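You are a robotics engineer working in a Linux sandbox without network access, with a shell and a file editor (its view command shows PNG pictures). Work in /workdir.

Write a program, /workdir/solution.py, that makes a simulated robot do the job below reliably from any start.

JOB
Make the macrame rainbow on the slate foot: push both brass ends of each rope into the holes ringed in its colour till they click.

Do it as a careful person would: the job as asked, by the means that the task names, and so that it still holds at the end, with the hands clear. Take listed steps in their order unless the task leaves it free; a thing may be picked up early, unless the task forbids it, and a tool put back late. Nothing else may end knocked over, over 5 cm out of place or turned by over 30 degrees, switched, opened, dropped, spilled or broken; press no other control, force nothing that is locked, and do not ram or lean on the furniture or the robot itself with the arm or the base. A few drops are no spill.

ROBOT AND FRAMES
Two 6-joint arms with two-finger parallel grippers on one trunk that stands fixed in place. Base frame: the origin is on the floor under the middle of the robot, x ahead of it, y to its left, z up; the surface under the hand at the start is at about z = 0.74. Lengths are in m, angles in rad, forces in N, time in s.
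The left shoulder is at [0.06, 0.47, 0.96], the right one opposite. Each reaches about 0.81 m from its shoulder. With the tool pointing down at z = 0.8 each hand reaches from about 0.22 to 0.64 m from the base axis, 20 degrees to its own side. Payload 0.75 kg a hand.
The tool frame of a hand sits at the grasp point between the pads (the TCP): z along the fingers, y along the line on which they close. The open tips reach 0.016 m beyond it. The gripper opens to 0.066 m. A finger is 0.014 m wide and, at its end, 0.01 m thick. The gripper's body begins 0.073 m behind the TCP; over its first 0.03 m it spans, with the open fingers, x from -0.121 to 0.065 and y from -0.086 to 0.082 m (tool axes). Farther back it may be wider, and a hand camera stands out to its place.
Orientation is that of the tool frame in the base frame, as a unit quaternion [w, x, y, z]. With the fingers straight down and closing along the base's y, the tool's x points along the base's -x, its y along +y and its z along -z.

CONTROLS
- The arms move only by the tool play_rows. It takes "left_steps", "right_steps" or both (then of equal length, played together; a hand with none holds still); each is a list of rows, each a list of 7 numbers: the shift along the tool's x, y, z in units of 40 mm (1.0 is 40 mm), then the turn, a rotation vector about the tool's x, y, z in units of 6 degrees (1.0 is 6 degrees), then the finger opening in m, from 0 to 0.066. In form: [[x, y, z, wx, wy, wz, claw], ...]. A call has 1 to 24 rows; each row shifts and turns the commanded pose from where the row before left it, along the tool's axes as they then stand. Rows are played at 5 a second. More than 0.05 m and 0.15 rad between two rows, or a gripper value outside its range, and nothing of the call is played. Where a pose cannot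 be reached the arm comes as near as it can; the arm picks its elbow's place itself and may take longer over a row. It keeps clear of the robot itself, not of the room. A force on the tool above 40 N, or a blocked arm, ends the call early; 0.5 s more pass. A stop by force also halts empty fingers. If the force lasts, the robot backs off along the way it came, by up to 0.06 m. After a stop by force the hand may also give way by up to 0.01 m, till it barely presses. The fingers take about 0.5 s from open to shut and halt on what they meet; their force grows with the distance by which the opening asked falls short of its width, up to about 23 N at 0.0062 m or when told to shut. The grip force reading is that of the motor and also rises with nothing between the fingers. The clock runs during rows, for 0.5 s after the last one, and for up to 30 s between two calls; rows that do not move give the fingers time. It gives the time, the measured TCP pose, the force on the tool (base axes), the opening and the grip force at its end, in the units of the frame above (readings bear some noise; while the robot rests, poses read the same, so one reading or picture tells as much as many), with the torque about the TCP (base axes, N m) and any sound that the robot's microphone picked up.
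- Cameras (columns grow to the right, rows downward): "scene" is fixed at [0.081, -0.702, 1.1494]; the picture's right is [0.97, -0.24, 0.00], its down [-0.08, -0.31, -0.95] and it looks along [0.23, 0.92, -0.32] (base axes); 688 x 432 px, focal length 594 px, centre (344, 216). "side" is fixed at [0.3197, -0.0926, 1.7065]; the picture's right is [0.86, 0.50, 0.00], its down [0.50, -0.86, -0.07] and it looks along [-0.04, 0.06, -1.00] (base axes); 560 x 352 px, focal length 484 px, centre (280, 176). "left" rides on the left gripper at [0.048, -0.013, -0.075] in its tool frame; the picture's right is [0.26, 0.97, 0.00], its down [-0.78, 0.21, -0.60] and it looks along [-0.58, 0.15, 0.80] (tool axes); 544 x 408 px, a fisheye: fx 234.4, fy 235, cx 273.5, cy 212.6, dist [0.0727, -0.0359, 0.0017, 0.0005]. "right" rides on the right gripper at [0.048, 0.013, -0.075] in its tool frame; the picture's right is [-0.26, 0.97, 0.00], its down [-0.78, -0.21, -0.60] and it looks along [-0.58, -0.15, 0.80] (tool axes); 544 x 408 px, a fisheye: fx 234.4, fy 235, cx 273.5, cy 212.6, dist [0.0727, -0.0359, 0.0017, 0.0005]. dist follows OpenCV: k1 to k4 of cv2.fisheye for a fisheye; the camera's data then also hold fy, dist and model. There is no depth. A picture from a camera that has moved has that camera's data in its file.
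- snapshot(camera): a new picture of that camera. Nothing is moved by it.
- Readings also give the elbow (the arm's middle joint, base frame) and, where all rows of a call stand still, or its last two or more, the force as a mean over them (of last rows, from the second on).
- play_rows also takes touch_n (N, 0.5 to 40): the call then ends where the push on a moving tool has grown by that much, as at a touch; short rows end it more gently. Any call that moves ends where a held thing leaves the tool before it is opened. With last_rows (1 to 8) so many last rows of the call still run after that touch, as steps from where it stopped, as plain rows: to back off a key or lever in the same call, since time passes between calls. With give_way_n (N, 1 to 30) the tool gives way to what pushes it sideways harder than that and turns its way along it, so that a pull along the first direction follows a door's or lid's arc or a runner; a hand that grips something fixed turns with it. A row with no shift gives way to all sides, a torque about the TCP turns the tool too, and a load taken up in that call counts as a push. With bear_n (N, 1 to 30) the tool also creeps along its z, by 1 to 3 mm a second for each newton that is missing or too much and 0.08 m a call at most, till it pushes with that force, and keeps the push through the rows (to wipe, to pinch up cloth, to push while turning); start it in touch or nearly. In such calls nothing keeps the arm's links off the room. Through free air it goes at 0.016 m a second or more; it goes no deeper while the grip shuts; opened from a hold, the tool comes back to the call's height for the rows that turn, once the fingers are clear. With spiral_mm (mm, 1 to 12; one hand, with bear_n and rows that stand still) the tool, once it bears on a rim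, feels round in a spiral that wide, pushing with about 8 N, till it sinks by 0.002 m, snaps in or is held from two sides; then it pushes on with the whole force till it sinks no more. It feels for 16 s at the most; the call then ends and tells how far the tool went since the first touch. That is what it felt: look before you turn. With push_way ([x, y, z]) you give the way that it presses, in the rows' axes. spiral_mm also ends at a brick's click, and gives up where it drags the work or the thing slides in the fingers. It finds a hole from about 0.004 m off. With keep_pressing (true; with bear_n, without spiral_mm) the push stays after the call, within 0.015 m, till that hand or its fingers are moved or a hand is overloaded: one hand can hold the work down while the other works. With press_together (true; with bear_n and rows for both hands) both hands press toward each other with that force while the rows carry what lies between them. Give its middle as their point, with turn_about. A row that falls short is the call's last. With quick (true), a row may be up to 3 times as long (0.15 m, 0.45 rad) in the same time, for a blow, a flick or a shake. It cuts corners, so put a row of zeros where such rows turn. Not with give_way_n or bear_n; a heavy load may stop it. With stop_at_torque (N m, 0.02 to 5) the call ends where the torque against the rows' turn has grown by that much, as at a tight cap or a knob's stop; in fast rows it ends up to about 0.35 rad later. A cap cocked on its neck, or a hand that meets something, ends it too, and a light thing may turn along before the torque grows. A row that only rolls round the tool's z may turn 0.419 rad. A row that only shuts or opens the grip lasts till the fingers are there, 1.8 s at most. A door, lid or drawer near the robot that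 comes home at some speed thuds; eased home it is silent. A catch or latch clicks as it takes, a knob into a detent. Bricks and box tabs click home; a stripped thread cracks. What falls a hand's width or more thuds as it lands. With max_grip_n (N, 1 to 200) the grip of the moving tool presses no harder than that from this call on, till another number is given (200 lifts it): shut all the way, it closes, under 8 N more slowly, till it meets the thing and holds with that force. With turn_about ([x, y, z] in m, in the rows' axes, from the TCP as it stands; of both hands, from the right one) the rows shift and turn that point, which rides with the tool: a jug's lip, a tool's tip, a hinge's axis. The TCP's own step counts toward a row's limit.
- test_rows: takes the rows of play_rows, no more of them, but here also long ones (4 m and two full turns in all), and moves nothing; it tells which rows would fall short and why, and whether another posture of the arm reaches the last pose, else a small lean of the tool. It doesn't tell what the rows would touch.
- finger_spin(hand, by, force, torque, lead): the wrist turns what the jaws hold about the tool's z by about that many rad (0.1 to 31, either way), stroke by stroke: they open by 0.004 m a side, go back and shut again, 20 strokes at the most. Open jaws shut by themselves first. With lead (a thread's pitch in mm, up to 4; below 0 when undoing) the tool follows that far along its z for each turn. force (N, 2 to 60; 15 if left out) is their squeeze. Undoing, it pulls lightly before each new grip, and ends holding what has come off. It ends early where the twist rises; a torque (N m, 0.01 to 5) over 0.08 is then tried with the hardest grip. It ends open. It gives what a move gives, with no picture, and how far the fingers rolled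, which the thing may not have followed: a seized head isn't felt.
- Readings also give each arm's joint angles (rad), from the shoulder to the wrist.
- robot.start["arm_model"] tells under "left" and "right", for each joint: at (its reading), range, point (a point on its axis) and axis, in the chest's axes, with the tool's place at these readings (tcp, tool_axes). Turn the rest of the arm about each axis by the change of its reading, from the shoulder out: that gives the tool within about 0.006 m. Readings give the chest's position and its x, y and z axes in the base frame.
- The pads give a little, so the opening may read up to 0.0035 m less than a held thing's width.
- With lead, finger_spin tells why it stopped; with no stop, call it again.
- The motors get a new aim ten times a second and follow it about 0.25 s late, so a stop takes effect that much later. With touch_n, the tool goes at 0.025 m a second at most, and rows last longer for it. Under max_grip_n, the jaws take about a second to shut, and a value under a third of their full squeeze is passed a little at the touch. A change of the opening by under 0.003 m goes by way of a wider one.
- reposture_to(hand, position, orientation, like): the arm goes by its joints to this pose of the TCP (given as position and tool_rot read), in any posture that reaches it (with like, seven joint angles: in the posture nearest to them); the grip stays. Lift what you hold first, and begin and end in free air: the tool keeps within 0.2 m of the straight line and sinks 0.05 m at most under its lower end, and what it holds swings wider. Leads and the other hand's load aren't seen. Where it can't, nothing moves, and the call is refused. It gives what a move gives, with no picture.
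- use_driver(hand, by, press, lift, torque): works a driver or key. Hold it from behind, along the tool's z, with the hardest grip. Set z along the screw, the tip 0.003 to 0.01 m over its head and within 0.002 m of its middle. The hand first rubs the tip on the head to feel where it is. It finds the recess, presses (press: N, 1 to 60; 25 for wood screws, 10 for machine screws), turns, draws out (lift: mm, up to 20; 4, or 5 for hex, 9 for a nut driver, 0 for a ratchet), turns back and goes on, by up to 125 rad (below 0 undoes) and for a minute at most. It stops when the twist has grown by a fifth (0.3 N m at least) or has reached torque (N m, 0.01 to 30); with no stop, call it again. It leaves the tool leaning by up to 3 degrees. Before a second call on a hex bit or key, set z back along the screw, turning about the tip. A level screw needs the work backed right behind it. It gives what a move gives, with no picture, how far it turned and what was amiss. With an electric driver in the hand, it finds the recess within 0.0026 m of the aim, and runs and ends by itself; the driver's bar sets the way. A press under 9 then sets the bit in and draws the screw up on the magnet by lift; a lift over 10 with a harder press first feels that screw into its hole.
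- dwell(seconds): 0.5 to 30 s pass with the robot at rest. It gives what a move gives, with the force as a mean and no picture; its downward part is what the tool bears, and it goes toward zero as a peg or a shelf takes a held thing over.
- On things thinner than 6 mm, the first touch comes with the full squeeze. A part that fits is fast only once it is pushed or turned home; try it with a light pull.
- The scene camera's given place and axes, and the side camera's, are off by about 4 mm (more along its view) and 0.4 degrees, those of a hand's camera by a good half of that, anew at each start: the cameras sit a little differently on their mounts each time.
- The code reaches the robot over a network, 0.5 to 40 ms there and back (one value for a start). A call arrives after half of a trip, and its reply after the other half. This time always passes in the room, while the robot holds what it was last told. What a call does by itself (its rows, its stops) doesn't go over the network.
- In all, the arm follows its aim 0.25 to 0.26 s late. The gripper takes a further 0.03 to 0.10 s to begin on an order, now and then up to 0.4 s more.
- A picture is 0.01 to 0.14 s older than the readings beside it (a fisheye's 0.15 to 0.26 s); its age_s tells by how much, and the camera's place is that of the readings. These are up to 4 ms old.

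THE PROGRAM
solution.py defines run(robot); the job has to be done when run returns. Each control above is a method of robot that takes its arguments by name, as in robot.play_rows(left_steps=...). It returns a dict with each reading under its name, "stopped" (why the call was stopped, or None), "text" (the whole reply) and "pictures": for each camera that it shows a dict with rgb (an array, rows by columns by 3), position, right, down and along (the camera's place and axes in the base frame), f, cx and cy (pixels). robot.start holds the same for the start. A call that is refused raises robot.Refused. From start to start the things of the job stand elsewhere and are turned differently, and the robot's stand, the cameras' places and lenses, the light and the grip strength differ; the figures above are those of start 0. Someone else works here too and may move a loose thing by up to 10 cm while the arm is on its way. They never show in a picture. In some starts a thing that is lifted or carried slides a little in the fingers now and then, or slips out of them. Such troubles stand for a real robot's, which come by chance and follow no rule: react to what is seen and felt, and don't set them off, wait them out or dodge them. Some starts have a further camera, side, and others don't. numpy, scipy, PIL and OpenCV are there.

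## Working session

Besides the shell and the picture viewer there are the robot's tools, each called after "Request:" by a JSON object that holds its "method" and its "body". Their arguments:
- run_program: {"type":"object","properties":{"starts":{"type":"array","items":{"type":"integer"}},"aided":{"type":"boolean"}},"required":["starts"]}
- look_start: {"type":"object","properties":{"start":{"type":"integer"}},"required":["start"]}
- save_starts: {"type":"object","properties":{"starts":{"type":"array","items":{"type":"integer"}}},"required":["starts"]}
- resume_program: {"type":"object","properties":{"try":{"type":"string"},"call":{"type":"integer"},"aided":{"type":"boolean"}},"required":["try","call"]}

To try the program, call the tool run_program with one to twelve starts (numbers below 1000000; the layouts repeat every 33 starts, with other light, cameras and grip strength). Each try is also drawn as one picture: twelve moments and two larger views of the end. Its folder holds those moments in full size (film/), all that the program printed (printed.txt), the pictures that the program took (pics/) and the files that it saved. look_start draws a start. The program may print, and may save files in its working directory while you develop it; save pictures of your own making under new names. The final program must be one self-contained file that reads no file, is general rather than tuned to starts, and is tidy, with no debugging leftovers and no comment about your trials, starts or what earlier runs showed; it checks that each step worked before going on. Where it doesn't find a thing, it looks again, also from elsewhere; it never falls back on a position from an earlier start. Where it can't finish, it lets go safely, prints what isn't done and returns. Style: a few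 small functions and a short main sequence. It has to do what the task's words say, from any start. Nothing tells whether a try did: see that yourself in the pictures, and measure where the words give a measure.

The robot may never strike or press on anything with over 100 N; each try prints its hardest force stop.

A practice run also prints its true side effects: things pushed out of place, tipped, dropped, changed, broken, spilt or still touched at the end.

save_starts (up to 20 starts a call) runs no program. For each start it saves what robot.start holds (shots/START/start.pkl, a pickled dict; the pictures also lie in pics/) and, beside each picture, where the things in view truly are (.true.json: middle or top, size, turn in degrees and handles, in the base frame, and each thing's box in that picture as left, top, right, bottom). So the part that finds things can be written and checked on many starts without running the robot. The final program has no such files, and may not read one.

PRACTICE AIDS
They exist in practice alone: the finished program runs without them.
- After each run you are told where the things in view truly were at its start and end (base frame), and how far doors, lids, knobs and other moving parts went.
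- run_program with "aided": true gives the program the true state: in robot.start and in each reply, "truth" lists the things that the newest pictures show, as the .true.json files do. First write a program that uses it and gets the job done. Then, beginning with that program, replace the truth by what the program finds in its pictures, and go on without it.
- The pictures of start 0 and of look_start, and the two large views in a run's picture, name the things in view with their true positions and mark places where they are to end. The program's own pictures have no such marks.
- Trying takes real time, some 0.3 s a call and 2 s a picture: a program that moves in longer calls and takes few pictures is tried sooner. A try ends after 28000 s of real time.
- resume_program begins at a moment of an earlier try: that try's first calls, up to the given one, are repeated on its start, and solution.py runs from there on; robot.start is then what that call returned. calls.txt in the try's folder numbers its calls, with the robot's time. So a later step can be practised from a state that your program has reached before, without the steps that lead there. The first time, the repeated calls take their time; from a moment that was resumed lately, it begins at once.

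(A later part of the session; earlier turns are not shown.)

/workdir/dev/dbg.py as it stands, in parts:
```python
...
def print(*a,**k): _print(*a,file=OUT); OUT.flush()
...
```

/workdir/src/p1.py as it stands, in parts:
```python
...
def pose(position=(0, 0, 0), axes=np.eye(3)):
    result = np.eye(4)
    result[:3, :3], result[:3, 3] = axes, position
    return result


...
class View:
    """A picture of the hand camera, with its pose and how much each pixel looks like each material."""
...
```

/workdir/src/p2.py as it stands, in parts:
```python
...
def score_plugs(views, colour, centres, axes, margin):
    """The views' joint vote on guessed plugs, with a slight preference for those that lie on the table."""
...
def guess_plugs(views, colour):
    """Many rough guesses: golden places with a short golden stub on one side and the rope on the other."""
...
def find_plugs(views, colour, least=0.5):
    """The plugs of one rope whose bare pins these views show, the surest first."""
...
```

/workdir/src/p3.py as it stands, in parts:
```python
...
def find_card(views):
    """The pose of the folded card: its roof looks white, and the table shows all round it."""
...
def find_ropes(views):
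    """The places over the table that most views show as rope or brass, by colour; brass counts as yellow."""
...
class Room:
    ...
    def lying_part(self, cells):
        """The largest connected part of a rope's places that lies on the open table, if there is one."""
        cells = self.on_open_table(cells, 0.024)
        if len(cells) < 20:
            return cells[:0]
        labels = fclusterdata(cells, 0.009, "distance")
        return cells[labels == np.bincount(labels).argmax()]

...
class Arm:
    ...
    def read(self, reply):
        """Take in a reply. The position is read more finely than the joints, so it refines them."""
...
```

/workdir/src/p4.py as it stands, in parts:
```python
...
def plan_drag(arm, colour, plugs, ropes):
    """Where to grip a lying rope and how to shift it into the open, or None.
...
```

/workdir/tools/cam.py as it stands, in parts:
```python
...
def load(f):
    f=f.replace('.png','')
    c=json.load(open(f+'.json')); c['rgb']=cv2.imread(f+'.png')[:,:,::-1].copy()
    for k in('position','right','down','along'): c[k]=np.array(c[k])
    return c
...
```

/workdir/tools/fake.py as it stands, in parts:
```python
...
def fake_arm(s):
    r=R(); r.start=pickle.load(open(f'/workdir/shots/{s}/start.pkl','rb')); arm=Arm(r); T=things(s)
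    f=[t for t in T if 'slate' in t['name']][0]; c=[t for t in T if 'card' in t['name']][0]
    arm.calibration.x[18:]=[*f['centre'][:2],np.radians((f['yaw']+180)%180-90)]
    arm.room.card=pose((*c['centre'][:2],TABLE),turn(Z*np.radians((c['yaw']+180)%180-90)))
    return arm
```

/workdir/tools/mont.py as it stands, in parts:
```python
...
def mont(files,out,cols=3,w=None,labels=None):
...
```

```bash
cd /workdir; sed -n 290,560p src/p4.py; cat dev/dbg.py; cat tools/common.py tools/t25.py tools/t22.py tools/t15.py
```

```text
    beside = grid([0], np.linspace(0.02, 0.08, 30), np.linspace(-0.06, 0.06, 30)) @ arm.calibration.foot()[:3, :3].T
    places = {side: to_world(arm.tool, held.centre) + side * beside for side in (1, -1)}
    return max(places, key=lambda side: np.sum([view.shows(m, places[side]) for m in (held.colour, "yellow")]))


def plan_landing(arm, hole, heading, held, side):
    """How to let a hanging rope down in front of its hole: the joint angles from above down to there."""
    offset, axes, options = HOLE_OFFSET[held.colour], arm.calibration.foot()[:3, :3], []
    for share, aside, wrist in grid([1, 0.8, 0.6, 0.4], np.arange(0, 0.1, 0.02), [1, -1]):
        front = hole - axes @ (share * (0.05 + offset), side * aside, 0)
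        down = [over_hole(front, heading, held, height) for height in np.linspace(0.04 + 2 * offset, 0.02, 5)]
        way_in = strides(down[-1], over_hole(hole, heading, held, 0.008), 0.02)
        path = [arm.calibration.joints_for(tool, wrist) for tool in down]
        if all(q is not None for q in path) and arm.choose_wrist([down[-1], way_in[-1]], [wrist]):
            tight = max(0.008 - arm.room.clearance([*down, *way_in[:-1]], HELD_OPENING), 0)
            travel = np.abs(np.diff([arm.q, *path], axis=0)).max(1) @ (0.3, 1, 1, 1, 1)
            options.append((30 * tight + 0.15 * (1 - share) + aside + 0.01 * travel, path))
    return min(options, key=lambda option: option[0])[1] if options else None


def carry_first(arm, held, side):
    """Bring a plug upright to its hole, low from the front, so that the other end trails in front of the foot."""
    for heading in headings(arm, arm.room.hole(held.colour, side), held):
        if path := plan_landing(arm, arm.room.hole(held.colour, side), heading, held, side):
            break
    else:
        raise Trouble("the hole is out of reach")
    arm.swing(arm.calibration.hand(path[0]), np.sign(path[0][4]), least_height=arm.tool[2, 3])
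    arm.follow(path[1:])
    held = check_hold(arm, held)
    hole = arm.room.hole(held.colour, side)
    front = (to_world(arm.tool, held.tip()) - hole) * (1, 1, 0)
    for share in (0.7, 0):
        arm.glide(over_hole(hole + share * front, heading, held, 0.008), 0.012)
    return heading


def carry_second(arm, held):
    plan = plan_leash(arm, arm.q, held)
    if plan is None:
        raise Trouble("no way to the hole")
    arm.follow(plan[0])
    return plan[1]


def pin_depth(arm, held):
    return FOOT_TOP - to_world(arm.tool, held.tip())[2]


def enter_hole(arm, held, side, heading, probe):
    """Hover over the hole, a little beyond or short of it by `probe`, and lower the pin gently."""
    for look in range(5):
        goal = over_hole(arm.room.hole(held.colour, side) + probe * turn(Z * heading) @ X, heading, held, 0.003)
        miss = to_world(arm.tool, held.tip()) - to_world(goal, held.tip())
        if look == 4 or np.linalg.norm(miss * (1, 1, 0.4)) < 0.0012:
            break
        arm.settle(goal)
        held = steadied(held, check_hold(arm, held))
    for depth in (0.003, 0.006, 0.009, 0.009):
        arm.glide(shifted(goal, -depth * Z), 0.003)
    return held


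def steadied(held, seen):
    """The mean of two measurements of the held plug, unless it has slid between them."""
    if abs((seen.tip() - held.tip()) @ X) > 0.002:
        return seen
    return Plug((held.centre + seen.centre) / 2, held.axis + seen.axis, held.colour, seen.score)


def press(arm, held):
    """Press the pin down till it clicks, rocking it if it sticks."""
    for rock in (0, 5, -10, 10, -5):
        rows = [[0, 0, 0, 0, rock / 6 / 8 * (k < 8), 0, 0] for k in range(24)]
        arm.read(arm.robot.play_rows(right_steps=rows, bear_n=20, give_way_n=1, push_way=(-arm.tool[2, :3]).tolist(),
                                     turn_about=held.tip().tolist()))
        if arm.clicked:
            break
    arm.calibration.doubt_foot(0.002)


def resists_pull(arm):
    arm.relax()
    pulled = shifted(arm.tool, 0.007 * Z)
    arm.glide(pulled, 0.004)
    short = pulled[2, 3] - arm.tool[2, 3]
    arm.relax()
    return short > 0.0035


def latch(arm, held, side, regripped=False):
    """Press a plug that stands in its hole till it clicks, try it with a light pull and let go."""
    press(arm, held)
    holds = (arm.clicked or regripped) and resists_pull(arm)
    if holds:
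        arm.room.seated[held.colour].add(side)
        arm.room.unsure, arm.room.tried = None, []
    arm.relax()
    let_go(arm)
    if not holds:
        raise Trouble("the pin did not go home")


def push_home(arm, held, side, heading):
    """Put the pin in its hole and press it home; where it misses, try a little to either side."""
    for probe in (-0.001, -0.0035, 0.0015, -0.001, -0.006, 0.004):
        home = over_hole(arm.room.hole(held.colour, side), heading, held, -0.014)
        if arm.room.clearance([home], HELD_OPENING) < -0.001:
            raise Trouble("the plug has slid too far between the fingers")
        arm.room.unsure = (held.colour, side)
        held = enter_hole(arm, held, side, heading, probe)
        if pin_depth(arm, held) > 0.003:
            return latch(arm, held, side)
        arm.relax()
        for _ in range(2):
            arm.glide(shifted(arm.tool, (pin_depth(arm, held) + 0.007) * Z), 0.004)
        held = check_hold(arm, held)
    raise Trouble("the pin did not find its hole")


def press_again(arm, colour, side):
    """Take a fresh hold of a plug that stands in its hole short of the click, and press it home."""
    plug, held = Plug(arm.room.hole(colour, side) + (FERRULE_HALF + 0.003) * Z, -Z, colour), ideal_hold(np.radians(54))
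    for heading in headings(arm, arm.room.hole(colour, side), held):
        tool = holding(plug, turn(Z * heading) @ Y, held)
        if wrist := arm.choose_wrist([drawn_back(tool), tool]):
            arm.swing(drawn_back(tool), wrist)
            arm.look()
            tool[:2, 3] += (arm.room.hole(colour, side) - plug.centre)[:2]
            close_on(arm, tool, 0.023)
            held.colour = colour
            return latch(arm, held, side, regripped=True)
    raise Trouble("the hole is out of reach")


def let_go(arm):
    """Open a little, back away, and open wide."""
    arm.grip(min(max(RELEASE_OPENING, arm.width + 0.004, arm.opening), WIDE_OPEN))
    arm.glide(drawn_back(arm.tool, 0.035), 0.008)
    arm.glide(shifted(drawn_back(arm.tool, 0.05), 0.02 * Z))
    arm.grip(WIDE_OPEN)


def set_down(arm):
    """Lower what the hand holds to the table, clear of the foot."""
    points = np.vstack([hand_points(RELEASE_OPENING), ideal_hold(np.radians(54)).tip()])
    for back in np.arange(0, 0.15, 0.02):
        above_table = shifted(arm.tool, -back * arm.calibration.foot()[:3, 0])
        drop = arm.room.gaps(to_world(above_table, points))[0].min() - 0.008
        if drop < 0.01 or all(arm.room.gaps(to_world(above_table, points) - share * drop * Z)[1].min() > 0.008
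                              for share in (0, 0.5, 1)):
            break
    if drop >= 0.01:
        for tool in (shifted(arm.tool, 0.015 * Z), shifted(above_table, 0.015 * Z), shifted(above_table, -drop * Z)):
            arm.glide(tool, 0.01)


def recover(arm):
    """After a step went wrong: take the load off the hand, put down what it holds and let go."""
    for step in (Arm.relax, set_down, let_go, let_go):
        if arm.opening < WIDE_OPEN and (step is not set_down or arm.opening < 0.006 < arm.width and not arm.clicked):
            with contextlib.suppress(Trouble, arm.robot.Refused):
                step(arm)


def rope_in_the_way(room, colour, plugs, views, ropes):
    """Another loose rope that lies across this one or, once this one is fast, against its loose end; or None."""
    lying = room.lying_part(ropes[colour])
    for other in (c for c, sides in room.seated.items() if c != colour and not sides):
        if not room.seated[colour] and len(lying) and lies_across(views, colour, other, lying):
            return other
        if room.seated[colour] and plugs and room.tried:
            distances = plugs[0].distance(room.on_open_table(ropes[other], 0.05))
            if np.sum((distances > 0.012) & (distances < 0.03)) > 25:
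                return other
    return None


def choose_grasp(arm, colour, attempt):
    """A grasp of a loose end, with the views and the ropes; if that is hard to get at, a rope is shifted first."""
    fast = bool(arm.room.seated[colour])
    for good_enough in (3, np.inf) if fast else (1.2, 2, np.inf):
        plugs, views = find_ends(arm, colour, attempt)
        ropes = find_ropes(views)
        grasp, drag = plan_grasp(arm, plugs, ropes), None
        if good_enough < np.inf and (other := rope_in_the_way(arm.room, colour, plugs, views, ropes)):
            its_plugs, its_views = find_ends(arm, other, attempt)
            drag = plan_drag(arm, other, its_plugs, find_ropes(its_views))
        if not drag and (grasp.cost if grasp else 99) > good_enough:
            drag = plan_rehang(arm, plugs, ropes) if fast else plan_drag(arm, colour, plugs, ropes)
        if not drag:
            break
        drag_clear(arm, *drag)
    if grasp is None:
        raise Trouble("no loose end can be gripped")
    return grasp, views, ropes


def plug_one_end(arm, colour, attempt):
    grasp, views, ropes = choose_grasp(arm, colour, attempt)
    held = pick_up(arm, grasp, views, fussy=attempt % 3 < 2)
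    if arm.room.seated[colour]:
        side, heading = -min(arm.room.seated[colour]), carry_second(arm, held)
    else:
        arm.glide(shifted(arm.tool, 0.04 * Z), 0.01)
        held = check_hold(arm, held)
        # The rope must arch towards its other hole. The long red one flops when it hangs, but lay as it arches.
        if colour == "red":
            side = -1 if curl(grasp.plug, arm.room.on_open_table(ropes[colour], 0.03)) > 0 else 1
            arm.rise(1.0)
        else:
            side = -hanging_side(arm, held)
        heading = carry_first(arm, held, side)
    push_home(arm, check_hold(arm, held), side, heading)


def ropes_rising(arm):
    """Look at the foot. Returns the holes, as colour and side, from which their own rope rises."""
    views = arm.views_of(arm.calibration.foot()[:3, 3], [(20, 45, 0.26), (-10, 45, 0.26)])
    if not views:
        raise Trouble("the foot cannot be looked at")
    stub = grid([0], [-0.003, 0, 0.003], [0.031, 0.035, 0.039])
    return {(colour, side) for colour in HOLE_OFFSET for side in (-1, 1)
            if max(view.shows(colour, arm.room.hole(colour, side) + stub).mean() for view in views) > 0.3}


def inspect(arm):
    """Press home an end that was left standing in its hole, and strike off one that has left a finished arch."""
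    rising = ropes_rising(arm)
    if arm.room.unsure in rising:
        press_again(arm, *arm.room.unsure)
    arm.room.unsure = None
    for colour, sides in arm.room.seated.items():
        if len(sides) == 2 and (missing := {side for side in sides if (colour, side) not in rising}):
            sides -= missing
            raise Trouble(f"an end of the {colour} rope has come out")


def next_job(room, failures):
    """The outermost rope that still has an end to plug in, with the number of its ends seated; or None."""
    jobs = [(colour, len(sides)) for colour, sides in room.seated.items() if len(sides) < 2]
    return next((job for job in jobs if failures[job] < MOST_FAILURES), None)


def run(robot):
    park_left_hand(robot)
    arm = Arm(robot)
    arm.look()
    failures = collections.Counter()
    while job := next_job(arm.room, failures):
        try:
            if arm.room.card is None:
                survey_foot(arm)
            if arm.room.unsure:
                inspect(arm)
            if job == next_job(arm.room, failures):
                plug_one_end(arm, job[0], failures[job])
            if len(arm.room.seated[job[0]]) == 2:
                inspect(arm)
        except (Trouble, robot.Refused) as trouble:
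            print(f"{job[0]} rope: {trouble}")
            failures[job] += 1
            recover(arm)
    for colour, sides in arm.room.seated.items():
        if len(sides) < 2:
            print(f"Not done: {2 - len(sides)} end(s) of the {colour} rope are not plugged in.")


# ======== debugging (never in the final program)
import pickle,time,traceback,sys
np.set_printoptions(precision=4,suppress=True,linewidth=200)
LOG=[]; G={'stop':None}; OUT=open('trace.txt','w')
_print=print
def print(*a,**k): _print(*a,file=OUT); OUT.flush()
class Done(BaseException): pass
class Spy:
    def __init__(s,robot): s.r=robot; s.start=robot.start; s.Refused=robot.Refused; s.t=0; s.n=0; s.truth=robot.start.get('truth')
    def __getattr__(s,k):
        f=getattr(s.r,k)
        def g(**kw):
            try: r=f(**kw)
            except s.Refused as e: print('   [%d] REFUSED'%s.n,k,e); raise
            s.n+=1; s.t=r.get('time_s',s.t)
            if k=='snapshot': s.truth=r.get('truth')
            ex={a:b for a,b in r.items() if b and not a.startswith(('left','right_','chest','right j','text','head','time','truth','pict','stops so'))}
            if 'bear_n' in kw: print('   [%d] bear F %s z %.4f'%(s.n,r['right_ft_force'],r['right_position'][2]))
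            if ex: print('   [%d %.1f %s]'%(s.n,s.t,k),str(ex)[:200])
            return r
        return g
def say(*a): r=G['robot']; print('[%d %.0fs v%d]'%(r.n,r.t,len(LOG)-1),*a)
_sight=Calibration.sight_foot
def sight(s,v): v.rings=_sight(s,v); return v.rings
Calibration.sight_foot=sight
_look=Arm.look
def look(s):
    G['arm']=s; before=s.calibration.x[18:].copy()
    v=_look(s); c=s.calibration
    v.truth=s.robot.truth; v.index=len(LOG)
    cam=dict(v.picture); cam['rgb']=cv2.imencode('.png',cam['rgb'])[1]
    LOG.append(dict(cam=cam,pose=v.pose,seat=c.seat(),op=s.width,foot=c.foot(),card=s.room.card,truth=s.robot.truth,q=s.q,tool=s.tool,rings=getattr(v,'rings',0),call=s.robot.n,t=s.robot.t,x=c.x.copy(),seated={k:set(x) for k,x in s.room.seated.items()},fn=[f.name for f in traceback.extract_stack()[-5:-1]]))
    if before[0] and np.linalg.norm(before[:2]-c.x[18:20])>0.012: say('FOOT MOVED',before,c.x[18:])
    for t in v.truth or []:
        if 'slate' in t['name']: G['foot']=t
    return v
Arm.look=look
def trace(name,after):
    f=globals()[name]
    def g(*a,**k):
        t=time.time(); r=f(*a,**k); m=after(r,*a)
        if m is not None: say(name,m,'(%.1fs)'%(time.time()-t))
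        G['n']=G.get('n',0)+(name=='recover')
        if G['n']>=G.get('max',3) or G['stop'] and G['stop'](name): raise Done
        return r
    globals()[name]=g
def onfoot(p): return to_local(G['arm'].calibration.foot(),p)
def mm(p): return (np.asarray(p)*1000).round(1)
def _hold(r,arm,held,*a):
    LOG[-1].update(held=(r.centre,r.axis),guess=(held.centre,held.axis))
    tip=onfoot(to_world(arm.tool,r.tip()))
    return 'c %s ang %.1f yaw %.1f fit %.2f tip %s rings %s F %s w %.4f'%(mm(r.centre),np.degrees(np.arctan2(r.axis[0],r.axis[2])),np.degrees(r.axis[1]),r.score,mm(tip),LOG[-1]['rings'],arm.force.round(0),arm.width)
trace('check_hold',_hold)
def _ends(r,room,views,colour):
    LOG[-1]['survey']=[v.index for v in views]
    return colour+' '+' '.join('%.2f@%s%s'%(p.score,mm(p.centre).round(),p.axis.round(1)) for p in r)
trace('loose_ends',_ends)
def _g(g): return 'cost %.2f at %s (foot %s) ax %s z %s op %.3f'%(g.cost,mm(g.plug.centre).round(),mm(onfoot(g.plug.centre)).round(),g.plug.axis.round(2),g.tool[:3,2].round(2),g.opening)+' y%.1f'%(1000*g.plug.seen_from(g.tool).centre[1])
trace('plan_grasp',lambda r,*a:'none' if r is None else _g(r)+' wrist %d'%r.wrist)
trace('plan_drag',lambda r,*a:'none' if r is None else _g(r[0])+' wrist %d shift %s'%(r[0].wrist,mm(r[1])))
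trace('plan_rehang',lambda r,*a:'none' if r is None else _g(r[0])+' wrist %d shift %s'%(r[0].wrist,mm(r[1])))
trace('sidestep',lambda r,v,p,s:'%.1f score %.2f'%(1000*r@s,score_plug([v],p)))
trace('rope_in_the_way',lambda r,*a:r)
trace('press_again',lambda r,*a:'OK')
trace('hanging_side',lambda r,*a:'side %d'%r)
trace('curl',lambda r,*a:'%.2f'%r)
trace('drag_clear',lambda r,*a:'done')
trace('pick_up',lambda r,arm,*a:'held %s ang %.0f fit %.2f w %.4f'%(mm(r.centre),np.degrees(np.arctan2(r.axis[0],r.axis[2])),r.score,arm.width))
trace('survey_foot',lambda r,arm:'foot %s card %s'%(arm.calibration.x[18:],None if arm.room.card is None else arm.room.card[:2,[3,0]].T.round(2).tolist()))
trace('carry_first',lambda r,arm,held,side:'heading %.0f side %d'%(np.degrees(r-arm.calibration.x[-1]),side))
trace('carry_second',lambda r,arm,*a:'heading %.0f'%(np.degrees(r-arm.calibration.x[-1])))
trace('push_home',lambda r,*a:'OK')
trace('recover',lambda r,arm:'opening %.3f'%arm.width)
trace('inspect',lambda r,arm:arm.room.seated)
trace('press',lambda r,arm,held:'%s depth %.1f'%(arm.clicked,1000*pin_depth(arm,held)))
trace('resists_pull',lambda r,arm:None if r else 'NOT HELD')
trace('enter_hole',lambda r,arm,h,s,hd,p:'probe %.1f depth %.1f tip %s'%(p*1000,1000*pin_depth(arm,r),mm(onfoot(to_world(arm.tool,r.tip())))))
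def mtrace(name):
    f=getattr(Arm,name)
    def g(s,tool,*a,**k):
        r=f(s,tool,*a,**k); d=twist_between(tool,s.tool)
        if traceback.extract_stack()[-2].name!='settle': say('    ',name,'miss',mm(s.tool[:3,3]-tool[:3,3]),np.degrees(d[3:]).round(1),'F',s.force.round(0))
        return r
    setattr(Arm,name,g)
mtrace('glide'); mtrace('settle')
trace('refine_plug',lambda r,views,p,*a:'moved %s score %.2f close %.2f'%(mm(r.centre-p.centre),r.score,score_plug(views[-1:],r)) if traceback.extract_stack()[-3].name=='pick_up' else None)
_run=run
def run(robot):
    G['robot']=Spy(robot)
    try: _run(G['robot'])
    except Done: pass
    except Exception: traceback.print_exc(file=OUT)
    finally:
        pickle.dump(LOG,open('log.pkl','wb')); print('SEATED',G['arm'].room.seated); _print('SEATED',G['arm'].room.seated); OUT.close()
import pickle,time,sys,glob,os
exec(''.join(open(f).read() for f in sorted(glob.glob('/workdir/src/p?.py'))))
sys.path.insert(0,'/workdir/tools'); from mont import mont
np.set_printoptions(precision=3,suppress=True,linewidth=200)
def load(run):
    L=pickle.load(open(f'/workdir/runs/{run}/log.pkl','rb'))
    for l in L:
        if l['cam']['rgb'].ndim<3: l['cam']['rgb']=cv2.imdecode(l['cam']['rgb'],1)
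    return L
def mkview(l):
    return View(l['cam'],l['pose']@np.linalg.inv(l['seat']),l['seat'],max(l['op'],0))
def truths(Ls,foot):
    """true plugs (centres in my frame) from log entries"""
    T={}; ft=None
    for l in Ls:
        for t in l['truth'] or []:
            if 'brass' in t['name']: T[(t['name'],tuple(np.round(t['centre'],2)))]=t
            if 'slate' in t['name']: ft=t
    Ft=pose(np.array(ft['centre'])+[0,0,0.016],turn(Z*np.radians((ft['yaw']+180)%180-90)))
    M=foot@np.linalg.inv(Ft)
    return [(t['name'].split()[0],to_world(M,np.array(t['centre'])),t['tilt']) for t in T.values()]
def draw(v,plugs,im=None):
    im=v.picture['rgb'][...,::-1].copy() if im is None else im
    for p in plugs:
        a,b=v.pixels(np.array([p.centre-0.013*p.axis,p.tip()])); c={'red':(0,0,255),'blue':(255,80,0),'yellow':(0,255,0)}.get(p.colour,(255,255,255))
        cv2.line(im,tuple((a*4).astype(int)),tuple((b*4).astype(int)),c,1,cv2.LINE_AA,2); cv2.circle(im,tuple((b*4).astype(int)),6,c,-1,cv2.LINE_AA,2)
    return im
exec(open('/workdir/tools/t22.py').read().split("if __name__")[0])
def one(a):
    run,k=a.split(':'); L=load(run); l=L[int(k)]; arm=arm_from(run,l)
    colour=[c for c,s in l['seated'].items() if len(s)<2][0]; views=[mkview(L[i]) for i in l['survey']]
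    plugs=loose_ends(arm.room,views,colour); ropes=find_ropes(views); t=time.time(); o=a+' '+colour
    for rep in range(3):
        g=plan_grasp(arm,plugs,ropes)
        o+='\n    %s way %s (%.0fs)'%('none' if g is None else _g(arm,g)+' op %.3f y %.1f'%(g.opening,1000*g.plug.seen_from(g.tool).centre[1]),rope_in_the_way(arm.room,colour,plugs,views,ropes),time.time()-t)
        if g is None: break
        if rep==0: o+=' route %s'%bool(arm.route(drawn_back(g.tool),g.wrist))
        arm.room.tried.append(g.tool)
    return o
for r in Pool(2).imap(one,sys.argv[1:]): print(r,flush=True)
exec(open('/workdir/tools/fake.py').read())
from multiprocessing import Pool
def arm_from(run,l):
    arm=fake_arm(int(run.split('start')[1])%33); arm.calibration.x=l['x'].copy(); arm.room.card=l['card']; arm.q=arm.command=l['q']; arm.width=l['op']; arm.room.seated=l['seated']
    return arm
def _g(arm,g): return 'cost %.2f foot %s ax %s z %s w%d'%(g.cost,(to_local(arm.calibration.foot(),g.plug.centre)*1000).round(),g.plug.axis.round(2),g.tool[:3,2].round(2),g.wrist)
def one(job):
    run,k=job; L=load(run); l=L[k]; arm=arm_from(run,l)
    colour=[c for c,s in l['seated'].items() if len(s)==1]
    if not colour: return None
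    colour=colour[0]; views=[mkview(L[i]) for i in l['survey']]
    t=time.time(); plugs=loose_ends(arm.room,views,colour); ropes=find_ropes(views); t1=time.time()
    g=plan_grasp(arm,plugs,ropes); t2=time.time()
    o='%s:%d %s %s %s | %s (%.0fs %.0fs)'%(run,k,colour,l['seated'][colour],['%.2f'%p.score for p in plugs],'none' if g is None else _g(arm,g),t1-t,t2-t1)
    if plugs and (g is None or g.cost>3.5):
        d=plan_rehang(arm,plugs,ropes); o+='\n      plug %s %s rehang %s (%.0fs)'%((to_local(arm.calibration.foot(),plugs[0].centre)*1000).round(),plugs[0].axis,'none' if d is None else _g(arm,d[0])+str(d[1]),time.time()-t2)
    return o
if __name__=='__main__':
  jobs=[]
  for run in sys.argv[1:]:
    L=pickle.load(open(f'/workdir/runs/{run}/log.pkl','rb'))
    jobs+=[(run,k) for k,l in enumerate(L) if 'survey' in l and any(len(s)==1 for s in l['seated'].values())]
  for r in Pool(2).imap(one,jobs): print(r,flush=True)
exec(open('/workdir/tools/fake.py').read())
def arm_at(run,k):
    L=load(run); l=L[k]; arm=fake_arm(int(run.split('start')[1])%33); arm.calibration.x=l['x'].copy(); arm.room.card=l['card']; arm.q=arm.command=l['q']; arm.width=l['op']; arm.room.seated=l['seated']
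    return arm,L,l
if __name__=='__main__':
  for run,k,side in (('025_start5',16,-1),('025_start10',24,-1),('025_start10',37,-1),('025_start10',45,-1)):
    arm,L,l=arm_at(run,k); held=Plug(*l['held'],'red'); h=best_heading(arm,arm.room.hole('red',side),held)
    goal=over_hole(arm.room.hole('red',side),h,held,0.012); fr=lambda z:shifted(goal,z*Z-0.09*arm.calibration.foot()[:3,0])
    def follow(path):
        c=arm.q; print('  from',c,forward(c)[:3,3])
        for g in path:
            for q in np.linspace(c,g,int(np.abs(g-c).max()/1.2)+2)[1:]: print('      ',q,forward(q)[:3,3],forward(q)[:3,2])
            c=g
    arm.follow=follow; print(run,k)
    arm.swing(fr(0.18),arm.choose_wrist([goal,fr(0.03),fr(0.18)]),least_height=1.0)
```

```bash
cd /workdir; ls runs/031_start39; cat runs/031_start39/printed.txt | tail -30; tail -30 runs/031_start39/trace.txt; tail -12 runs/031_start39/calls.txt | cut -c1-250; ls runs/031_start39/pics | tail -30
```

```text
calls.txt
film
film.png
pics
printed.txt
solution.py
trace.txt
[5 5s v1] FOOT MOVED [ 0.4814 -0.1405  0.3544] [ 0.496  -0.1339  0.3751]
[12 10s v3] survey_foot foot [ 0.4962 -0.1327  0.3761] card [[0.47, 0.15], [0.91, -0.42]] (9.1s)
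[31 27s v9] loose_ends red 0.67@[269. -10. 750.][-0.1  1.  -0.2] 0.60@[228. -14. 750.][-0.1  1.  -0.2] (4.9s)
[37 34s v11] loose_ends red 0.86@[268. -10. 748.][-0.1  1.  -0. ] (6.8s)
[37 34s v11] plan_grasp cost 0.48 at [268. -10. 748.] (foot [-167.  198.  -24.]) ax [-0.08  1.   -0.02] z [-0.06  0.45 -0.89] op 0.029 y0.0 wrist 1 (0.4s)
[37 34s v11] rope_in_the_way yellow (0.0s)
[56 54s v17] loose_ends yellow 0.88@[312. -88. 748.][ 0.  1. -0.] 0.81@[272. -87. 747.][ 0.1  1.  -0. ] (3.3s)
[56 54s v17] plan_drag cost 0.53 at [ 312. -208.  748.] (foot [-200.   -2.  -24.]) ax [0.61 0.79 0.  ] z [-0.04  0.03 -1.  ] op 0.021 y-3.5 wrist 1 shift [  40. -200.    8.] (12.9s)
[61 70s v17]      settle miss [ 0.2 -0.8 -0.4] [ 0.1 -0.1  0.5] F [0. 0. 4.]
[62 72s v17]      glide miss [-1.1  1.1  0.2] [-0.1 -0.1 -0.2] F [-0.  1.  4.]
[65 76s v17]      glide miss [-1.4 -0.4 -1.1] [-0.2 -0.3 -0.2] F [ 3.  4. -5.]
[66 81s v17]      glide miss [1.  0.5 0.3] [-0.2  0.1  0. ] F [ 4.  1. -3.]
[68 84s v17]      glide miss [1.3 1.2 0.3] [ 0.  -0.1  0.3] F [-1.  1. -4.]
[69 86s v17]      glide miss [-0.7 -1.2  1.9] [ 0.  -0.2  0.6] F [-1.  1. -4.]
[70 88s v17] drag_clear done (31.8s)
[90 104s v23] loose_ends red 0.81@[ 235. -183.  748.][-0.2  1.  -0. ] 0.76@[ 294. -170.  748.][-0.1  1.  -0. ] (3.6s)
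[90 104s v23] plan_grasp cost 0.31 at [ 294. -170.  748.] (foot [-203.   42.  -24.]) ax [-0.07  1.   -0.02] z [-0.05  0.45 -0.89] op 0.029 y-0.0 wrist 1 (0.8s)
[90 104s v23] rope_in_the_way yellow (0.0s)
[111 125s v29] loose_ends yellow 0.81@[ 363. -291.  748.][ 0.2  1.  -0. ] 0.77@[ 284. -304.  748.][-0.2  1.  -0. ] (6.7s)
[111 125s v29] plan_drag cost 0.23 at [ 363. -291.  748.] (foot [-184.  -96.  -24.]) ax [-0.16 -0.99  0.  ] z [-0.07  0.01 -1.  ] op 0.021 y3.5 wrist 1 shift [-0. 60.  8.] (12.4s)
[114 140s v29]      settle miss [ 0.2 -0.7  0. ] [-0.  -0.2 -0. ] F [1. 1. 3.]
[115 142s v29]      glide miss [ 1.2 -1.3  0.2] [-0.   0.1 -0.1] F [ 1. -2.  7.]
[118 145s v29]      glide miss [ 0.6 -1.6 -1.2] [-0.3  0.3  0.1] F [ 6.  2. -4.]
[119 148s v29]      glide miss [-0.7  0.6  0.3] [0.3 0.  0. ] F [-5. -5.  2.]
[121 151s v29]      glide miss [-0.2 -0.7 -0.6] [ 0.1  0.1 -0.4] F [ 0.  0. -5.]
[122 153s v29]      glide miss [-0.4  0.7 -0. ] [0.2 0.1 0.1] F [ 1.  1. -5.]
[123 154s v29] drag_clear done (22.3s)
131 161.7 s reposture_to
132 162.4 s play_rows
133 162.4 s snapshot
134 164.4 s reposture_to
135 165.2 s play_rows
136 165.2 s snapshot
137 166.8 s reposture_to
138 167.5 s play_rows
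139 167.6 s snapshot
140 168.9 s reposture_to
141 169.6 s play_rows
142 169.6 s snapshot
099_right.json
099_right.png
102_right.json
102_right.png
106_right.json
106_right.png
111_right.json
111_right.png
114_right.json
114_right.png
118_right.json
118_right.png
122_right.json
122_right.png
127_right.json
127_right.png
130_right.json
130_right.png
149_right.json
149_right.png
152_right.json
152_right.png
156_right.json
156_right.png
159_right.json
159_right.png
162_right.json
162_right.png
165_right.json
165_right.png
```

```bash
cd /workdir; cat runs/031_start39/pics/165_right.json; cat runs/031_start39/printed.txt; cat tools/fake.py; free -m; ulimit -a | head -20; cat /sys/fs/cgroup/memory.max /sys/fs/cgroup/memory.events /sys/fs/cgroup/memory.peak 2>/dev/null; dmesg 2>/dev/null | tail -5; ls -la --time-style=full-iso runs/031_start39 runs/031_start39/pics/165*; ls -d --time-style=full-iso -l runs/031_*
```

```text
{"position": [0.2461, -0.2023, 0.977], "right": [-0.8119, 0.5773, -0.0869], "down": [0.5557, 0.8098, 0.1887], "along": [0.1793, 0.105, -0.9782], "f": 234.4, "cx": 273.5, "cy": 212.6, "fy": 235.0, "dist": [0.0727, -0.0359, 0.0017, 0.0005], "model": "fisheye", "age_s": 0.216}exec(open('/workdir/tools/common.py').read())
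import json
def things(s):
    T={}
    for f in glob.glob(f'/workdir/shots/{s}/pics/*.true.json'):
        for t in json.load(open(f))['things']: T[(t['name'],tuple(t['centre']))]=t
    return list(T.values())
class R: pass
def fake_arm(s):
    r=R(); r.start=pickle.load(open(f'/workdir/shots/{s}/start.pkl','rb')); arm=Arm(r); T=things(s)
    f=[t for t in T if 'slate' in t['name']][0]; c=[t for t in T if 'card' in t['name']][0]
    arm.calibration.x[18:]=[*f['centre'][:2],np.radians((f['yaw']+180)%180-90)]
    arm.room.card=pose((*c['centre'][:2],TABLE),turn(Z*np.radians((c['yaw']+180)%180-90)))
    return arm
               total        used        free      shared  buff/cache   available
Mem:            3987         356        3272          13         583        3630
Swap:              0           0           0
real-time non-blocking time  (microseconds, -R) unlimited
core file size              (blocks, -c) 0
data seg size               (kbytes, -d) unlimited
scheduling priority                 (-e) 0
file size                   (blocks, -f) unlimited
pending signals                     (-i) 15865
max locked memory           (kbytes, -l) 8192
max memory size             (kbytes, -m) unlimited
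open files                          (-n) 20000
pipe size                (512 bytes, -p) 8
POSIX message queues         (bytes, -q) 819200
real-time priority                  (-r) 0
stack size                  (kbytes, -s) 8192
cpu time                   (seconds, -t) unlimited
max user processes                  (-u) 15865
virtual memory              (kbytes, -v) unlimited
file locks                          (-x) unlimited
-rw-r--r-- 1 agent agent    274 1970-01-01 00:00:00.000000000 +0000 runs/031_start39/pics/165_right.json
-rw-r--r-- 1 agent agent 282262 1970-01-01 00:00:00.000000000 +0000 runs/031_start39/pics/165_right.png

runs/031_start39:
total 1508
drwxr-xr-x  4 agent agent    4096 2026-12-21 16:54:10.192680673 +0000 .
drwxr-xr-x 93 agent agent    4096 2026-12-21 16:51:15.024688540 +0000 ..
-rw-r--r--  1 agent agent    3036 1970-01-01 00:00:00.000000000 +0000 calls.txt
drwxr-xr-x  2 agent agent    4096 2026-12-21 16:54:09.480680705 +0000 film
-rw-r--r--  1 agent agent 1434251 1970-01-01 00:00:00.000000000 +0000 film.png
drwxr-xr-x  2 agent agent    4096 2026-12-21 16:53:54.288263537 +0000 pics
-rw-r--r--  1 agent agent       0 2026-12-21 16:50:07.976955263 +0000 printed.txt
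-rw-r--r--  1 agent agent   78666 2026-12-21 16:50:07.641257807 +0000 solution.py
-rw-r--r--  1 agent agent    2488 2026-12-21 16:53:37.144682157 +0000 trace.txt
drwxr-xr-x 4 agent agent 4096 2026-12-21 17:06:20.112647893 +0000 runs/031_start0
drwxr-xr-x 4 agent agent 4096 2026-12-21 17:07:33.220644610 +0000 runs/031_start10
drwxr-xr-x 4 agent agent 4096 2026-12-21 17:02:59.740656892 +0000 runs/031_start12
drwxr-xr-x 4 agent agent 4096 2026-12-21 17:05:02.596651375 +0000 runs/031_start14
drwxr-xr-x 4 agent agent 4096 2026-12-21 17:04:48.448652010 +0000 runs/031_start21
drwxr-xr-x 4 agent agent 4096 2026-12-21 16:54:10.192680673 +0000 runs/031_start39
drwxr-xr-x 4 agent agent 4096 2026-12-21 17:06:16.932648036 +0000 runs/031_start4
drwxr-xr-x 4 agent agent 4096 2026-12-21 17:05:05.160651259 +0000 runs/031_start41
drwxr-xr-x 4 agent agent 4096 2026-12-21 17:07:15.868645389 +0000 runs/031_start44
drwxr-xr-x 4 agent agent 4096 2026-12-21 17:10:41.232636167 +0000 runs/031_start48
drwxr-xr-x 4 agent agent 4096 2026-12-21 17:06:39.648647016 +0000 runs/031_start52
drwxr-xr-x 4 agent agent 4096 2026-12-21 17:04:18.640653349 +0000 runs/031_start53
```

```bash
cd /workdir; cat > tools/t30.py <<'E'
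exec(open('/workdir/tools/fake.py').read())
import tracemalloc,resource
from PIL import Image
arm=fake_arm(6)
def view(n):
    j=json.load(open(f'/workdir/runs/031_start39/pics/{n}_right.json')); j['rgb']=np.array(Image.open(f'/workdir/runs/031_start39/pics/{n}_right.png').convert('RGB'))
    axes=Rotation.from_matrix(np.column_stack([j[w] for w in ('right','down','along')])).as_matrix()
    cam=pose(j['position'],axes); seat=arm.calibration.mount
    return View(j,cam@np.linalg.inv(seat),seat,0.066)
def rss(): return resource.getrusage(resource.RUSAGE_SELF).ru_maxrss/1024
print('base',rss())
tracemalloc.start()
def m(name,f):
    tracemalloc.reset_peak(); a=tracemalloc.get_traced_memory()[0]; t=time.time(); r=f(); c,p=tracemalloc.get_traced_memory(); print(name,'kept %.0f peak %.0f MB  %.1fs rss %.0f'%((c-a)/1e6,(p-a)/1e6,time.time()-t,rss()),flush=True); return r
views=m('views',lambda:[view(n) for n in (149,152,156,159,162,165)])
g=m('guess',lambda:guess_plugs(views,'red'))
m('score',lambda:score_plugs(views,'red',*g,3))
pl=m('find',lambda:find_plugs(views,'red'))
ropes=m('ropes',lambda:find_ropes(views))
print({k:len(v) for k,v in ropes.items()})
m('lying',lambda:arm.room.lying_part(ropes['red']))
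m('card',lambda:find_card(views[:3]))
m('drag',lambda:plan_drag(arm,'red',pl,ropes))
mont([v.picture['rgb'][...,::-1] for v in views],3,1500) if 0 else None
E
python tools/t30.py; cat tools/mont.py
```

```text
base 117.1796875
views kept 111 peak 121 MB  0.3s rss 211
guess kept 1 peak 75 MB  1.3s rss 303
score kept 0 peak 29 MB  0.3s rss 303
find kept 0 peak 75 MB  1.7s rss 303
ropes kept 0 peak 106 MB  0.5s rss 332
{'red': 465, 'yellow': 682, 'blue': 0}
lying kept 0 peak 0 MB  0.0s rss 332
card kept 0 peak 2 MB  0.1s rss 332
drag kept 0 peak 1 MB  3.1s rss 332
import sys,cv2,numpy as np
def mont(files,out,cols=3,w=None,labels=None):
    ims=[cv2.imread(f) if isinstance(f,str) else f for f in files]
    if w: ims=[cv2.resize(i,(w,int(i.shape[0]*w/i.shape[1])),interpolation=cv2.INTER_AREA if w<i.shape[1] else cv2.INTER_CUBIC) for i in ims]
    H=max(i.shape[0] for i in ims);W=max(i.shape[1] for i in ims)
    rows=(len(ims)+cols-1)//cols
    o=np.zeros((rows*H,cols*W,3),np.uint8)
    for k,i in enumerate(ims):
        i=i.copy()
        l=labels[k] if labels else (files[k][-32:] if isinstance(files[k],str) else str(k))
        cv2.putText(i,l,(3,14),0,0.45,(0,255,0),1)
        o[k//cols*H:k//cols*H+i.shape[0],k%cols*W:k%cols*W+i.shape[1]]=i
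    cv2.imwrite(out,o)
if __name__=='__main__':
    mont(sys.argv[4:],sys.argv[1],int(sys.argv[2]),int(sys.argv[3]) or None)
```

```bash
cd /workdir; python tools/mont.py view/a.png 3 544 runs/031_start39/pics/{0*_right.png,1*_right.png} >/dev/null; ls runs/031_start39/pics/*right.png | xargs -n1 basename | tr '\n' ' '; cd runs/031_start39/pics; L=($(ls *right.png)); cd /workdir; P=runs/031_start39/pics; python tools/mont.py view/a.png 3 544 $P/${L[8]} $P/${L[11]} $P/${L[17]} $P/${L[22]} $P/${L[24]} $P/${L[29]} $P/159_right.png $P/162_right.png $P/165_right.png
```

```text
000_right.png 002_right.png 006_right.png 009_right.png 014_right.png 018_right.png 022_right.png 025_right.png 029_right.png 032_right.png 035_right.png 039_right.png 042_right.png 047_right.png 050_right.png 054_right.png 057_right.png 061_right.png 064_right.png 088_right.png 091_right.png 094_right.png 099_right.png 102_right.png 106_right.png 111_right.png 114_right.png 118_right.png 122_right.png 127_right.png 130_right.png 149_right.png 152_right.png 156_right.png 159_right.png 162_right.png 165_right.png 
```

View /workdir/view/a.png

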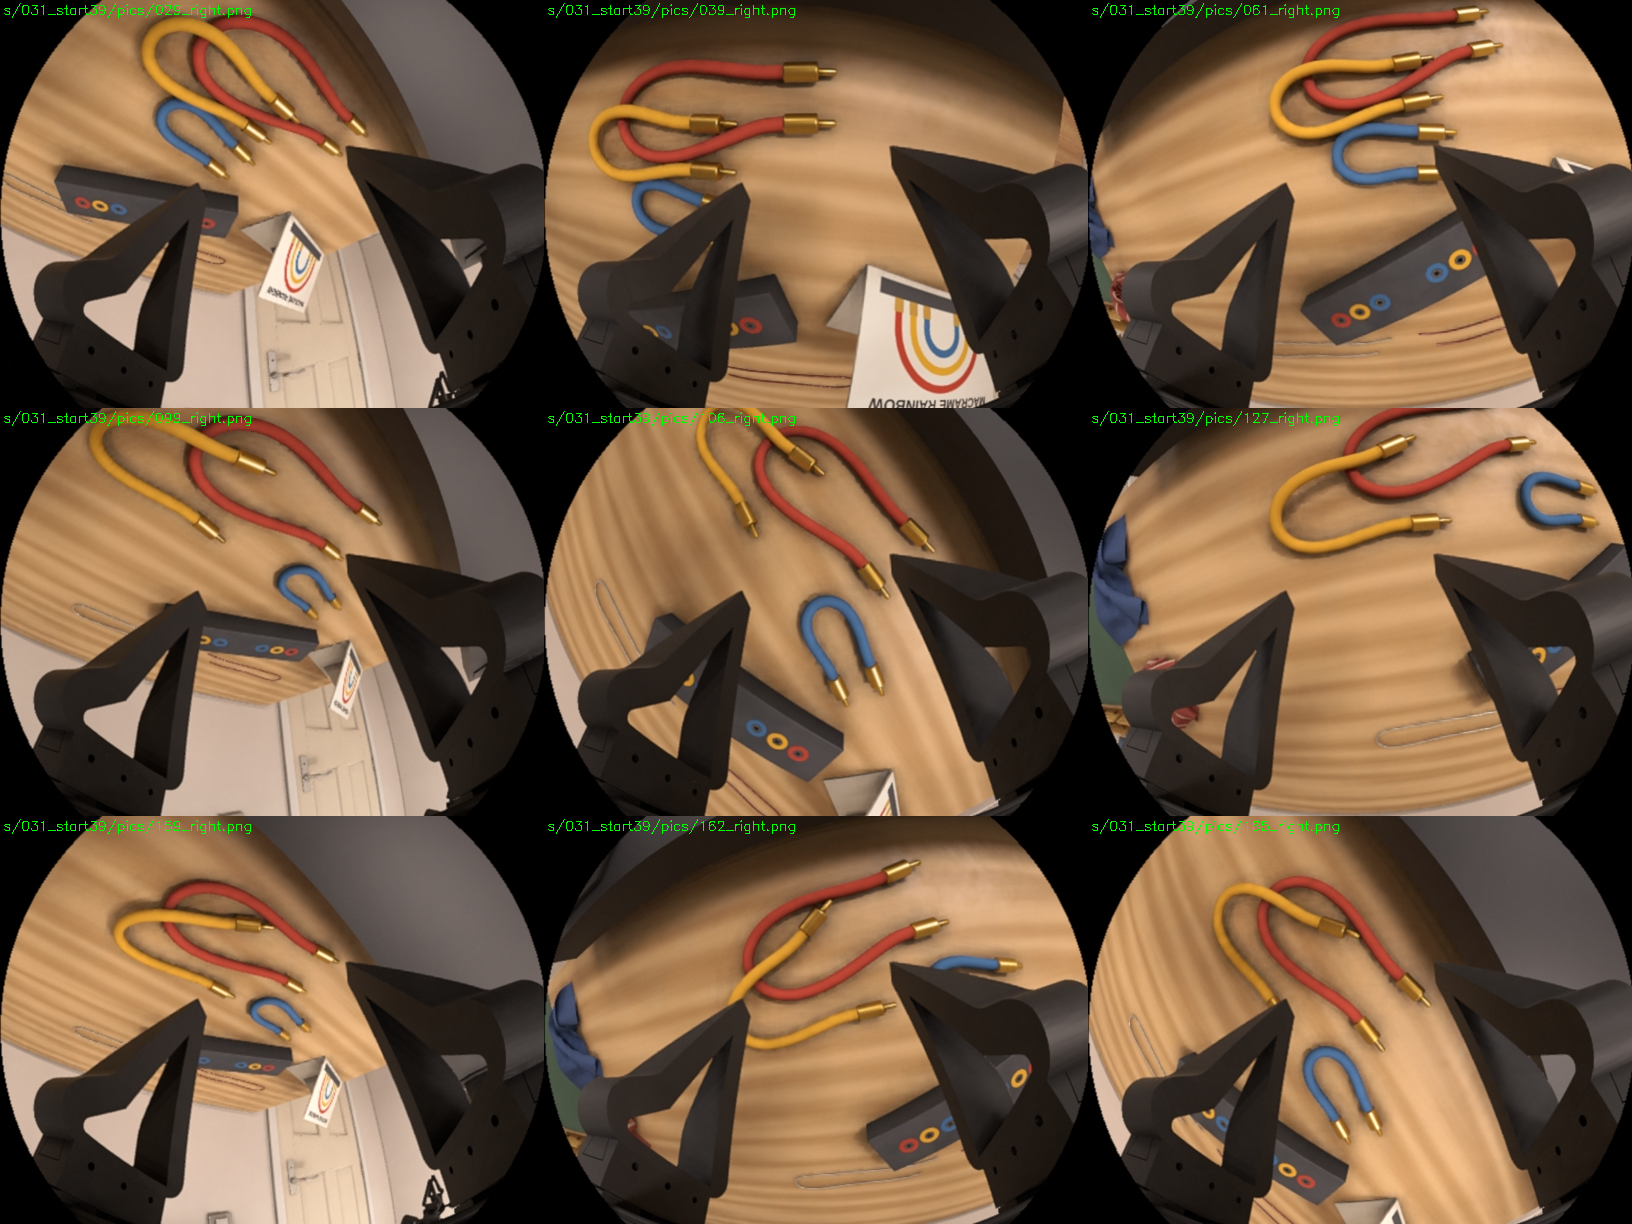

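```bash
cd /workdir; grep -n -B12 -A32 "press False" runs/031_start14/trace.txt | cut -c1-220 | head -90; grep -n "like\[\|\.edges\|goldness\|\"grey\"" src/p?.py | cut -c1-150; ls runs/031_start10/film
```

```text
118-[309 387s v61]      glide miss [ 0.1 -0.3  1. ] [-0.  -0.3 -0. ] F [-5. -3.  6.]
119-[310 388s v61]      glide miss [ 0.6 -0.2  2.1] [ 0.  -0.3  0. ] F [-6. -3.  6.]
120-[311 389s v61]      glide miss [ 1.  -0.1 -0.4] [0.  0.1 0.3] F [-4. -3.  6.]
121-[311 389s v61] enter_hole probe -1.0 depth 6.4 tip [ -0.  -64.   -6.4] (30.3s)
122-   [312] bear F [-5.2, -5.5, 22.5] z 0.7984
123-   [313] bear F [1.6, -1.6, 22.0] z 0.7884
124-   [314] bear F [-1.6, -2.0, 6.3] z 0.7874
125-   [314 402.4 play_rows] {'stopped': 'stopped in row 10 (right hand): the force on the tool passed its limit at 40 N (the readings are from after the stop); the commanded pose is now the measured one', 'stopped in ro
126-   [315] bear F [-4.1, -3.5, 7.7] z 0.7889
127-   [315 405.4 play_rows] {'stopped': 'stopped in row 13 (right hand): the force on the tool passed its limit at 47 N (the readings are from after the stop); the commanded pose is now the measured one', 'stopped in ro
128-   [316] bear F [-3.0, -2.3, 8.2] z 0.7913
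129-   [316 406.7 play_rows] {'stopped': 'stopped in row 4 (right hand): the force on the tool passed its limit at 46 N (the readings are from after the stop); the commanded pose is now the measured one', 'stopped in row
130:[316 407s v61] press False depth 18.3 (41.1s)
131-[319 411s v61]      glide miss [ 0.5 -2.7 -0.4] [0.6 0.  0.4] F [ 3.  3. -5.]
132-[320 412s v61]      glide miss [0.2 0.5 1.2] [-0.   0.1  0. ] F [ 2.  2. -7.]
133-yellow rope: the pin did not go home
134-[321 414s v61] recover opening 0.066 (0.0s)
135-[333 425s v64]      settle miss [ 0.2 -0.   0.4] [ 0.1 -0.1  0.1] F [-3. -5.  2.]
136-[334 427s v64]      glide miss [-1.4  2.8 -0.3] [-0.5 -0.2 -0.6] F [-5. -3.  3.]
137-   [337] bear F [-4.1, -3.6, 21.6] z 0.7962
138-   [337 434.4 play_rows] {'heard': 'snap'}
139-[337 434s v64] press True depth 15.5 (11.1s)
140-[339 437s v64]      glide miss [-1.8 -0.4 -6.8] [ 0.1  0.9 -0.4] F [ 8.  8. -9.]
141-[343 442s v64]      glide miss [ 1.3 -2.8  0.4] [ 0.4 -0.2  0.3] F [ 4.  4. -6.]
142-[344 444s v64]      glide miss [0.  0.4 0.8] [-0.  -0.   0.2] F [ 4.  4. -4.]
143-[345 445s v64] press_again OK (43.8s)
144-[345 445s v64] inspect {'red': {1, -1}, 'yellow': {1, -1}, 'blue': set()} (49.5s)
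145-[351 449s v66] inspect {'red': {1, -1}, 'yellow': {1, -1}, 'blue': set()} (5.1s)
146-[369 463s v72] loose_ends blue 0.69@[368. -54. 749.][-0.5  0.9 -0. ] (2.3s)
147-[375 470s v74] loose_ends blue 0.77@[368. -54. 749.][-0.5  0.9 -0. ] (4.0s)
148-[375 470s v74] plan_grasp cost 0.72 at [368. -54. 749.] (foot [-116.   84.  -23.]) ax [-0.45  0.89 -0.03] z [ 0.    0.49 -0.87] op 0.021 y-3.5 wrist 1 (0.4s)
149-[381 480s v75] refine_plug moved [-0.1  0.  -0.1] score 0.81 close 0.85 (0.1s)
150-[382 482s v75]      settle miss [-0.9 -0.5 -0.4] [ 0.1 -0.2  0.5] F [-5. -4.  2.]
151-[383 482s v76] sidestep 0.3 score 0.86 (0.0s)
152-[384 484s v76]      settle miss [-0.8  0.4 -0.2] [0.2 0.  0. ] F [-5. -3.  2.]
153-[385 486s v76]      glide miss [ 1.6 -2.4  2.9] [ 0.2  0.  -0.1] F [ -8. -12.  12.]
154-[388 488s v77] check_hold c [ 5.2  0.9 15.2] ang 62.0 yaw 0.5 fit 0.73 tip [-123.2  110.3  -21.6] rings 6 F [-1. -1.  0.] w 0.0143 (1.5s)
155-[388 488s v77] pick_up held [ 5.2  0.9 15.2] ang 62 fit 0.73 w 0.0143 (17.2s)
156-[389 490s v77]      glide miss [-2.4 -1.3 -4.1] [ 0.7 -0.1  0.2] F [ 2.  2. -4.]
157-[390 490s v78] check_hold c [ 5.   0.4 16.5] ang 62.2 yaw 0.5 fit 0.80 tip [-126.   109.    12.9] rings 0 F [ 2.  2. -4.] w 0.0142 (1.2s)
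158-[396 496s v79] hanging_side side 1 (10.7s)
159-[405 503s v80] check_hold c [ 4.4  0.2 18.4] ang 61.2 yaw 0.3 fit 0.61 tip [-84.2 -37.1  19.3] rings 74 F [-2. -4.  3.] w 0.0141 (1.1s)
160-[406 505s v80]      glide miss [-0.2 -0.1 -0.3] [-0.2 -0.1 -0.6] F [-4. -4.  4.]
161-[407 507s v80]      glide miss [-0.9 -0.2 -0.2] [0.  0.  0.1] F [-4. -5.  3.]
162-[407 507s v80] carry_first heading -0 side -1 (15.7s)
src/p1.py:150:        self.goldness = cv2.morphologyEx(np.clip(golden, wood_level, 0.9) * (1 - red) + wood_level * red,
src/p1.py:152:        gold = above(self.goldness, wood_level + 0.2, 0.04)
src/p1.py:154:        looks = {"red": red, "yellow": gold, "blue": above(-warm, 0.2, 0.05), "grey": grey,
src/p1.py:160:        self.edges = {"red": (self.like["red"], grey, r - g), "blue": (self.like["blue"], grey, b - r),
src/p1.py:161:                      "yellow": (self.like["yellow"], grey, (r + g) / 2 - b),
src/p1.py:162:                      "slate": (self.like["slate"], self.like["wood"], -r),
src/p1.py:176:        return sample(self.like[material], self.pixels(points))
src/p1.py:181:    fingers = picture["rgb"][View(picture, np.eye(4), seat, WIDE_OPEN).like["anything"] == 0]
src/p1.py:192:        inside, outside, level = (sample(image, lines[mine]) for image in view.edges[material])
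src/p2.py:49:    inner, outer = (at(view.goldness, t + m * normal_t, w + m * normal_w) for m in (-margin - 0.5, margin))
src/p2.py:52:    body = at(view.like["yellow"], np.array([-9, -9, 0, 0, 9, 9]) * sine, np.tile([-4, 4], 3)).mean(1)
src/p2.py:55:    rope = at(view.like[colour], behind, np.tile([-2.5, 2.5], 2)).mean(1)
src/p2.py:57:    return fit, rope, (nearness * sine[:, 0] * at(view.like["anything"], t, w).mean(1) ** 2) ** 2
src/p2.py:102:        golden = golden + sample(cv2.blur(view.like["yellow"], (5, 5)), pixels)
src/p2.py:103:        seen = seen + sample(view.like["anything"], pixels)
src/p3.py:52:        votes += np.column_stack([sample(view.like[material], pixels) for material in (*HOLE_OFFSET, "anything")])
00_0s.png
01_42s.png
02_63s.png
03_100s.png
04_142s.png
05_180s.png
06_248s.png
07_309s.png
08_425s.png
09_586s.png
10_653s.png
11_767s.png
```

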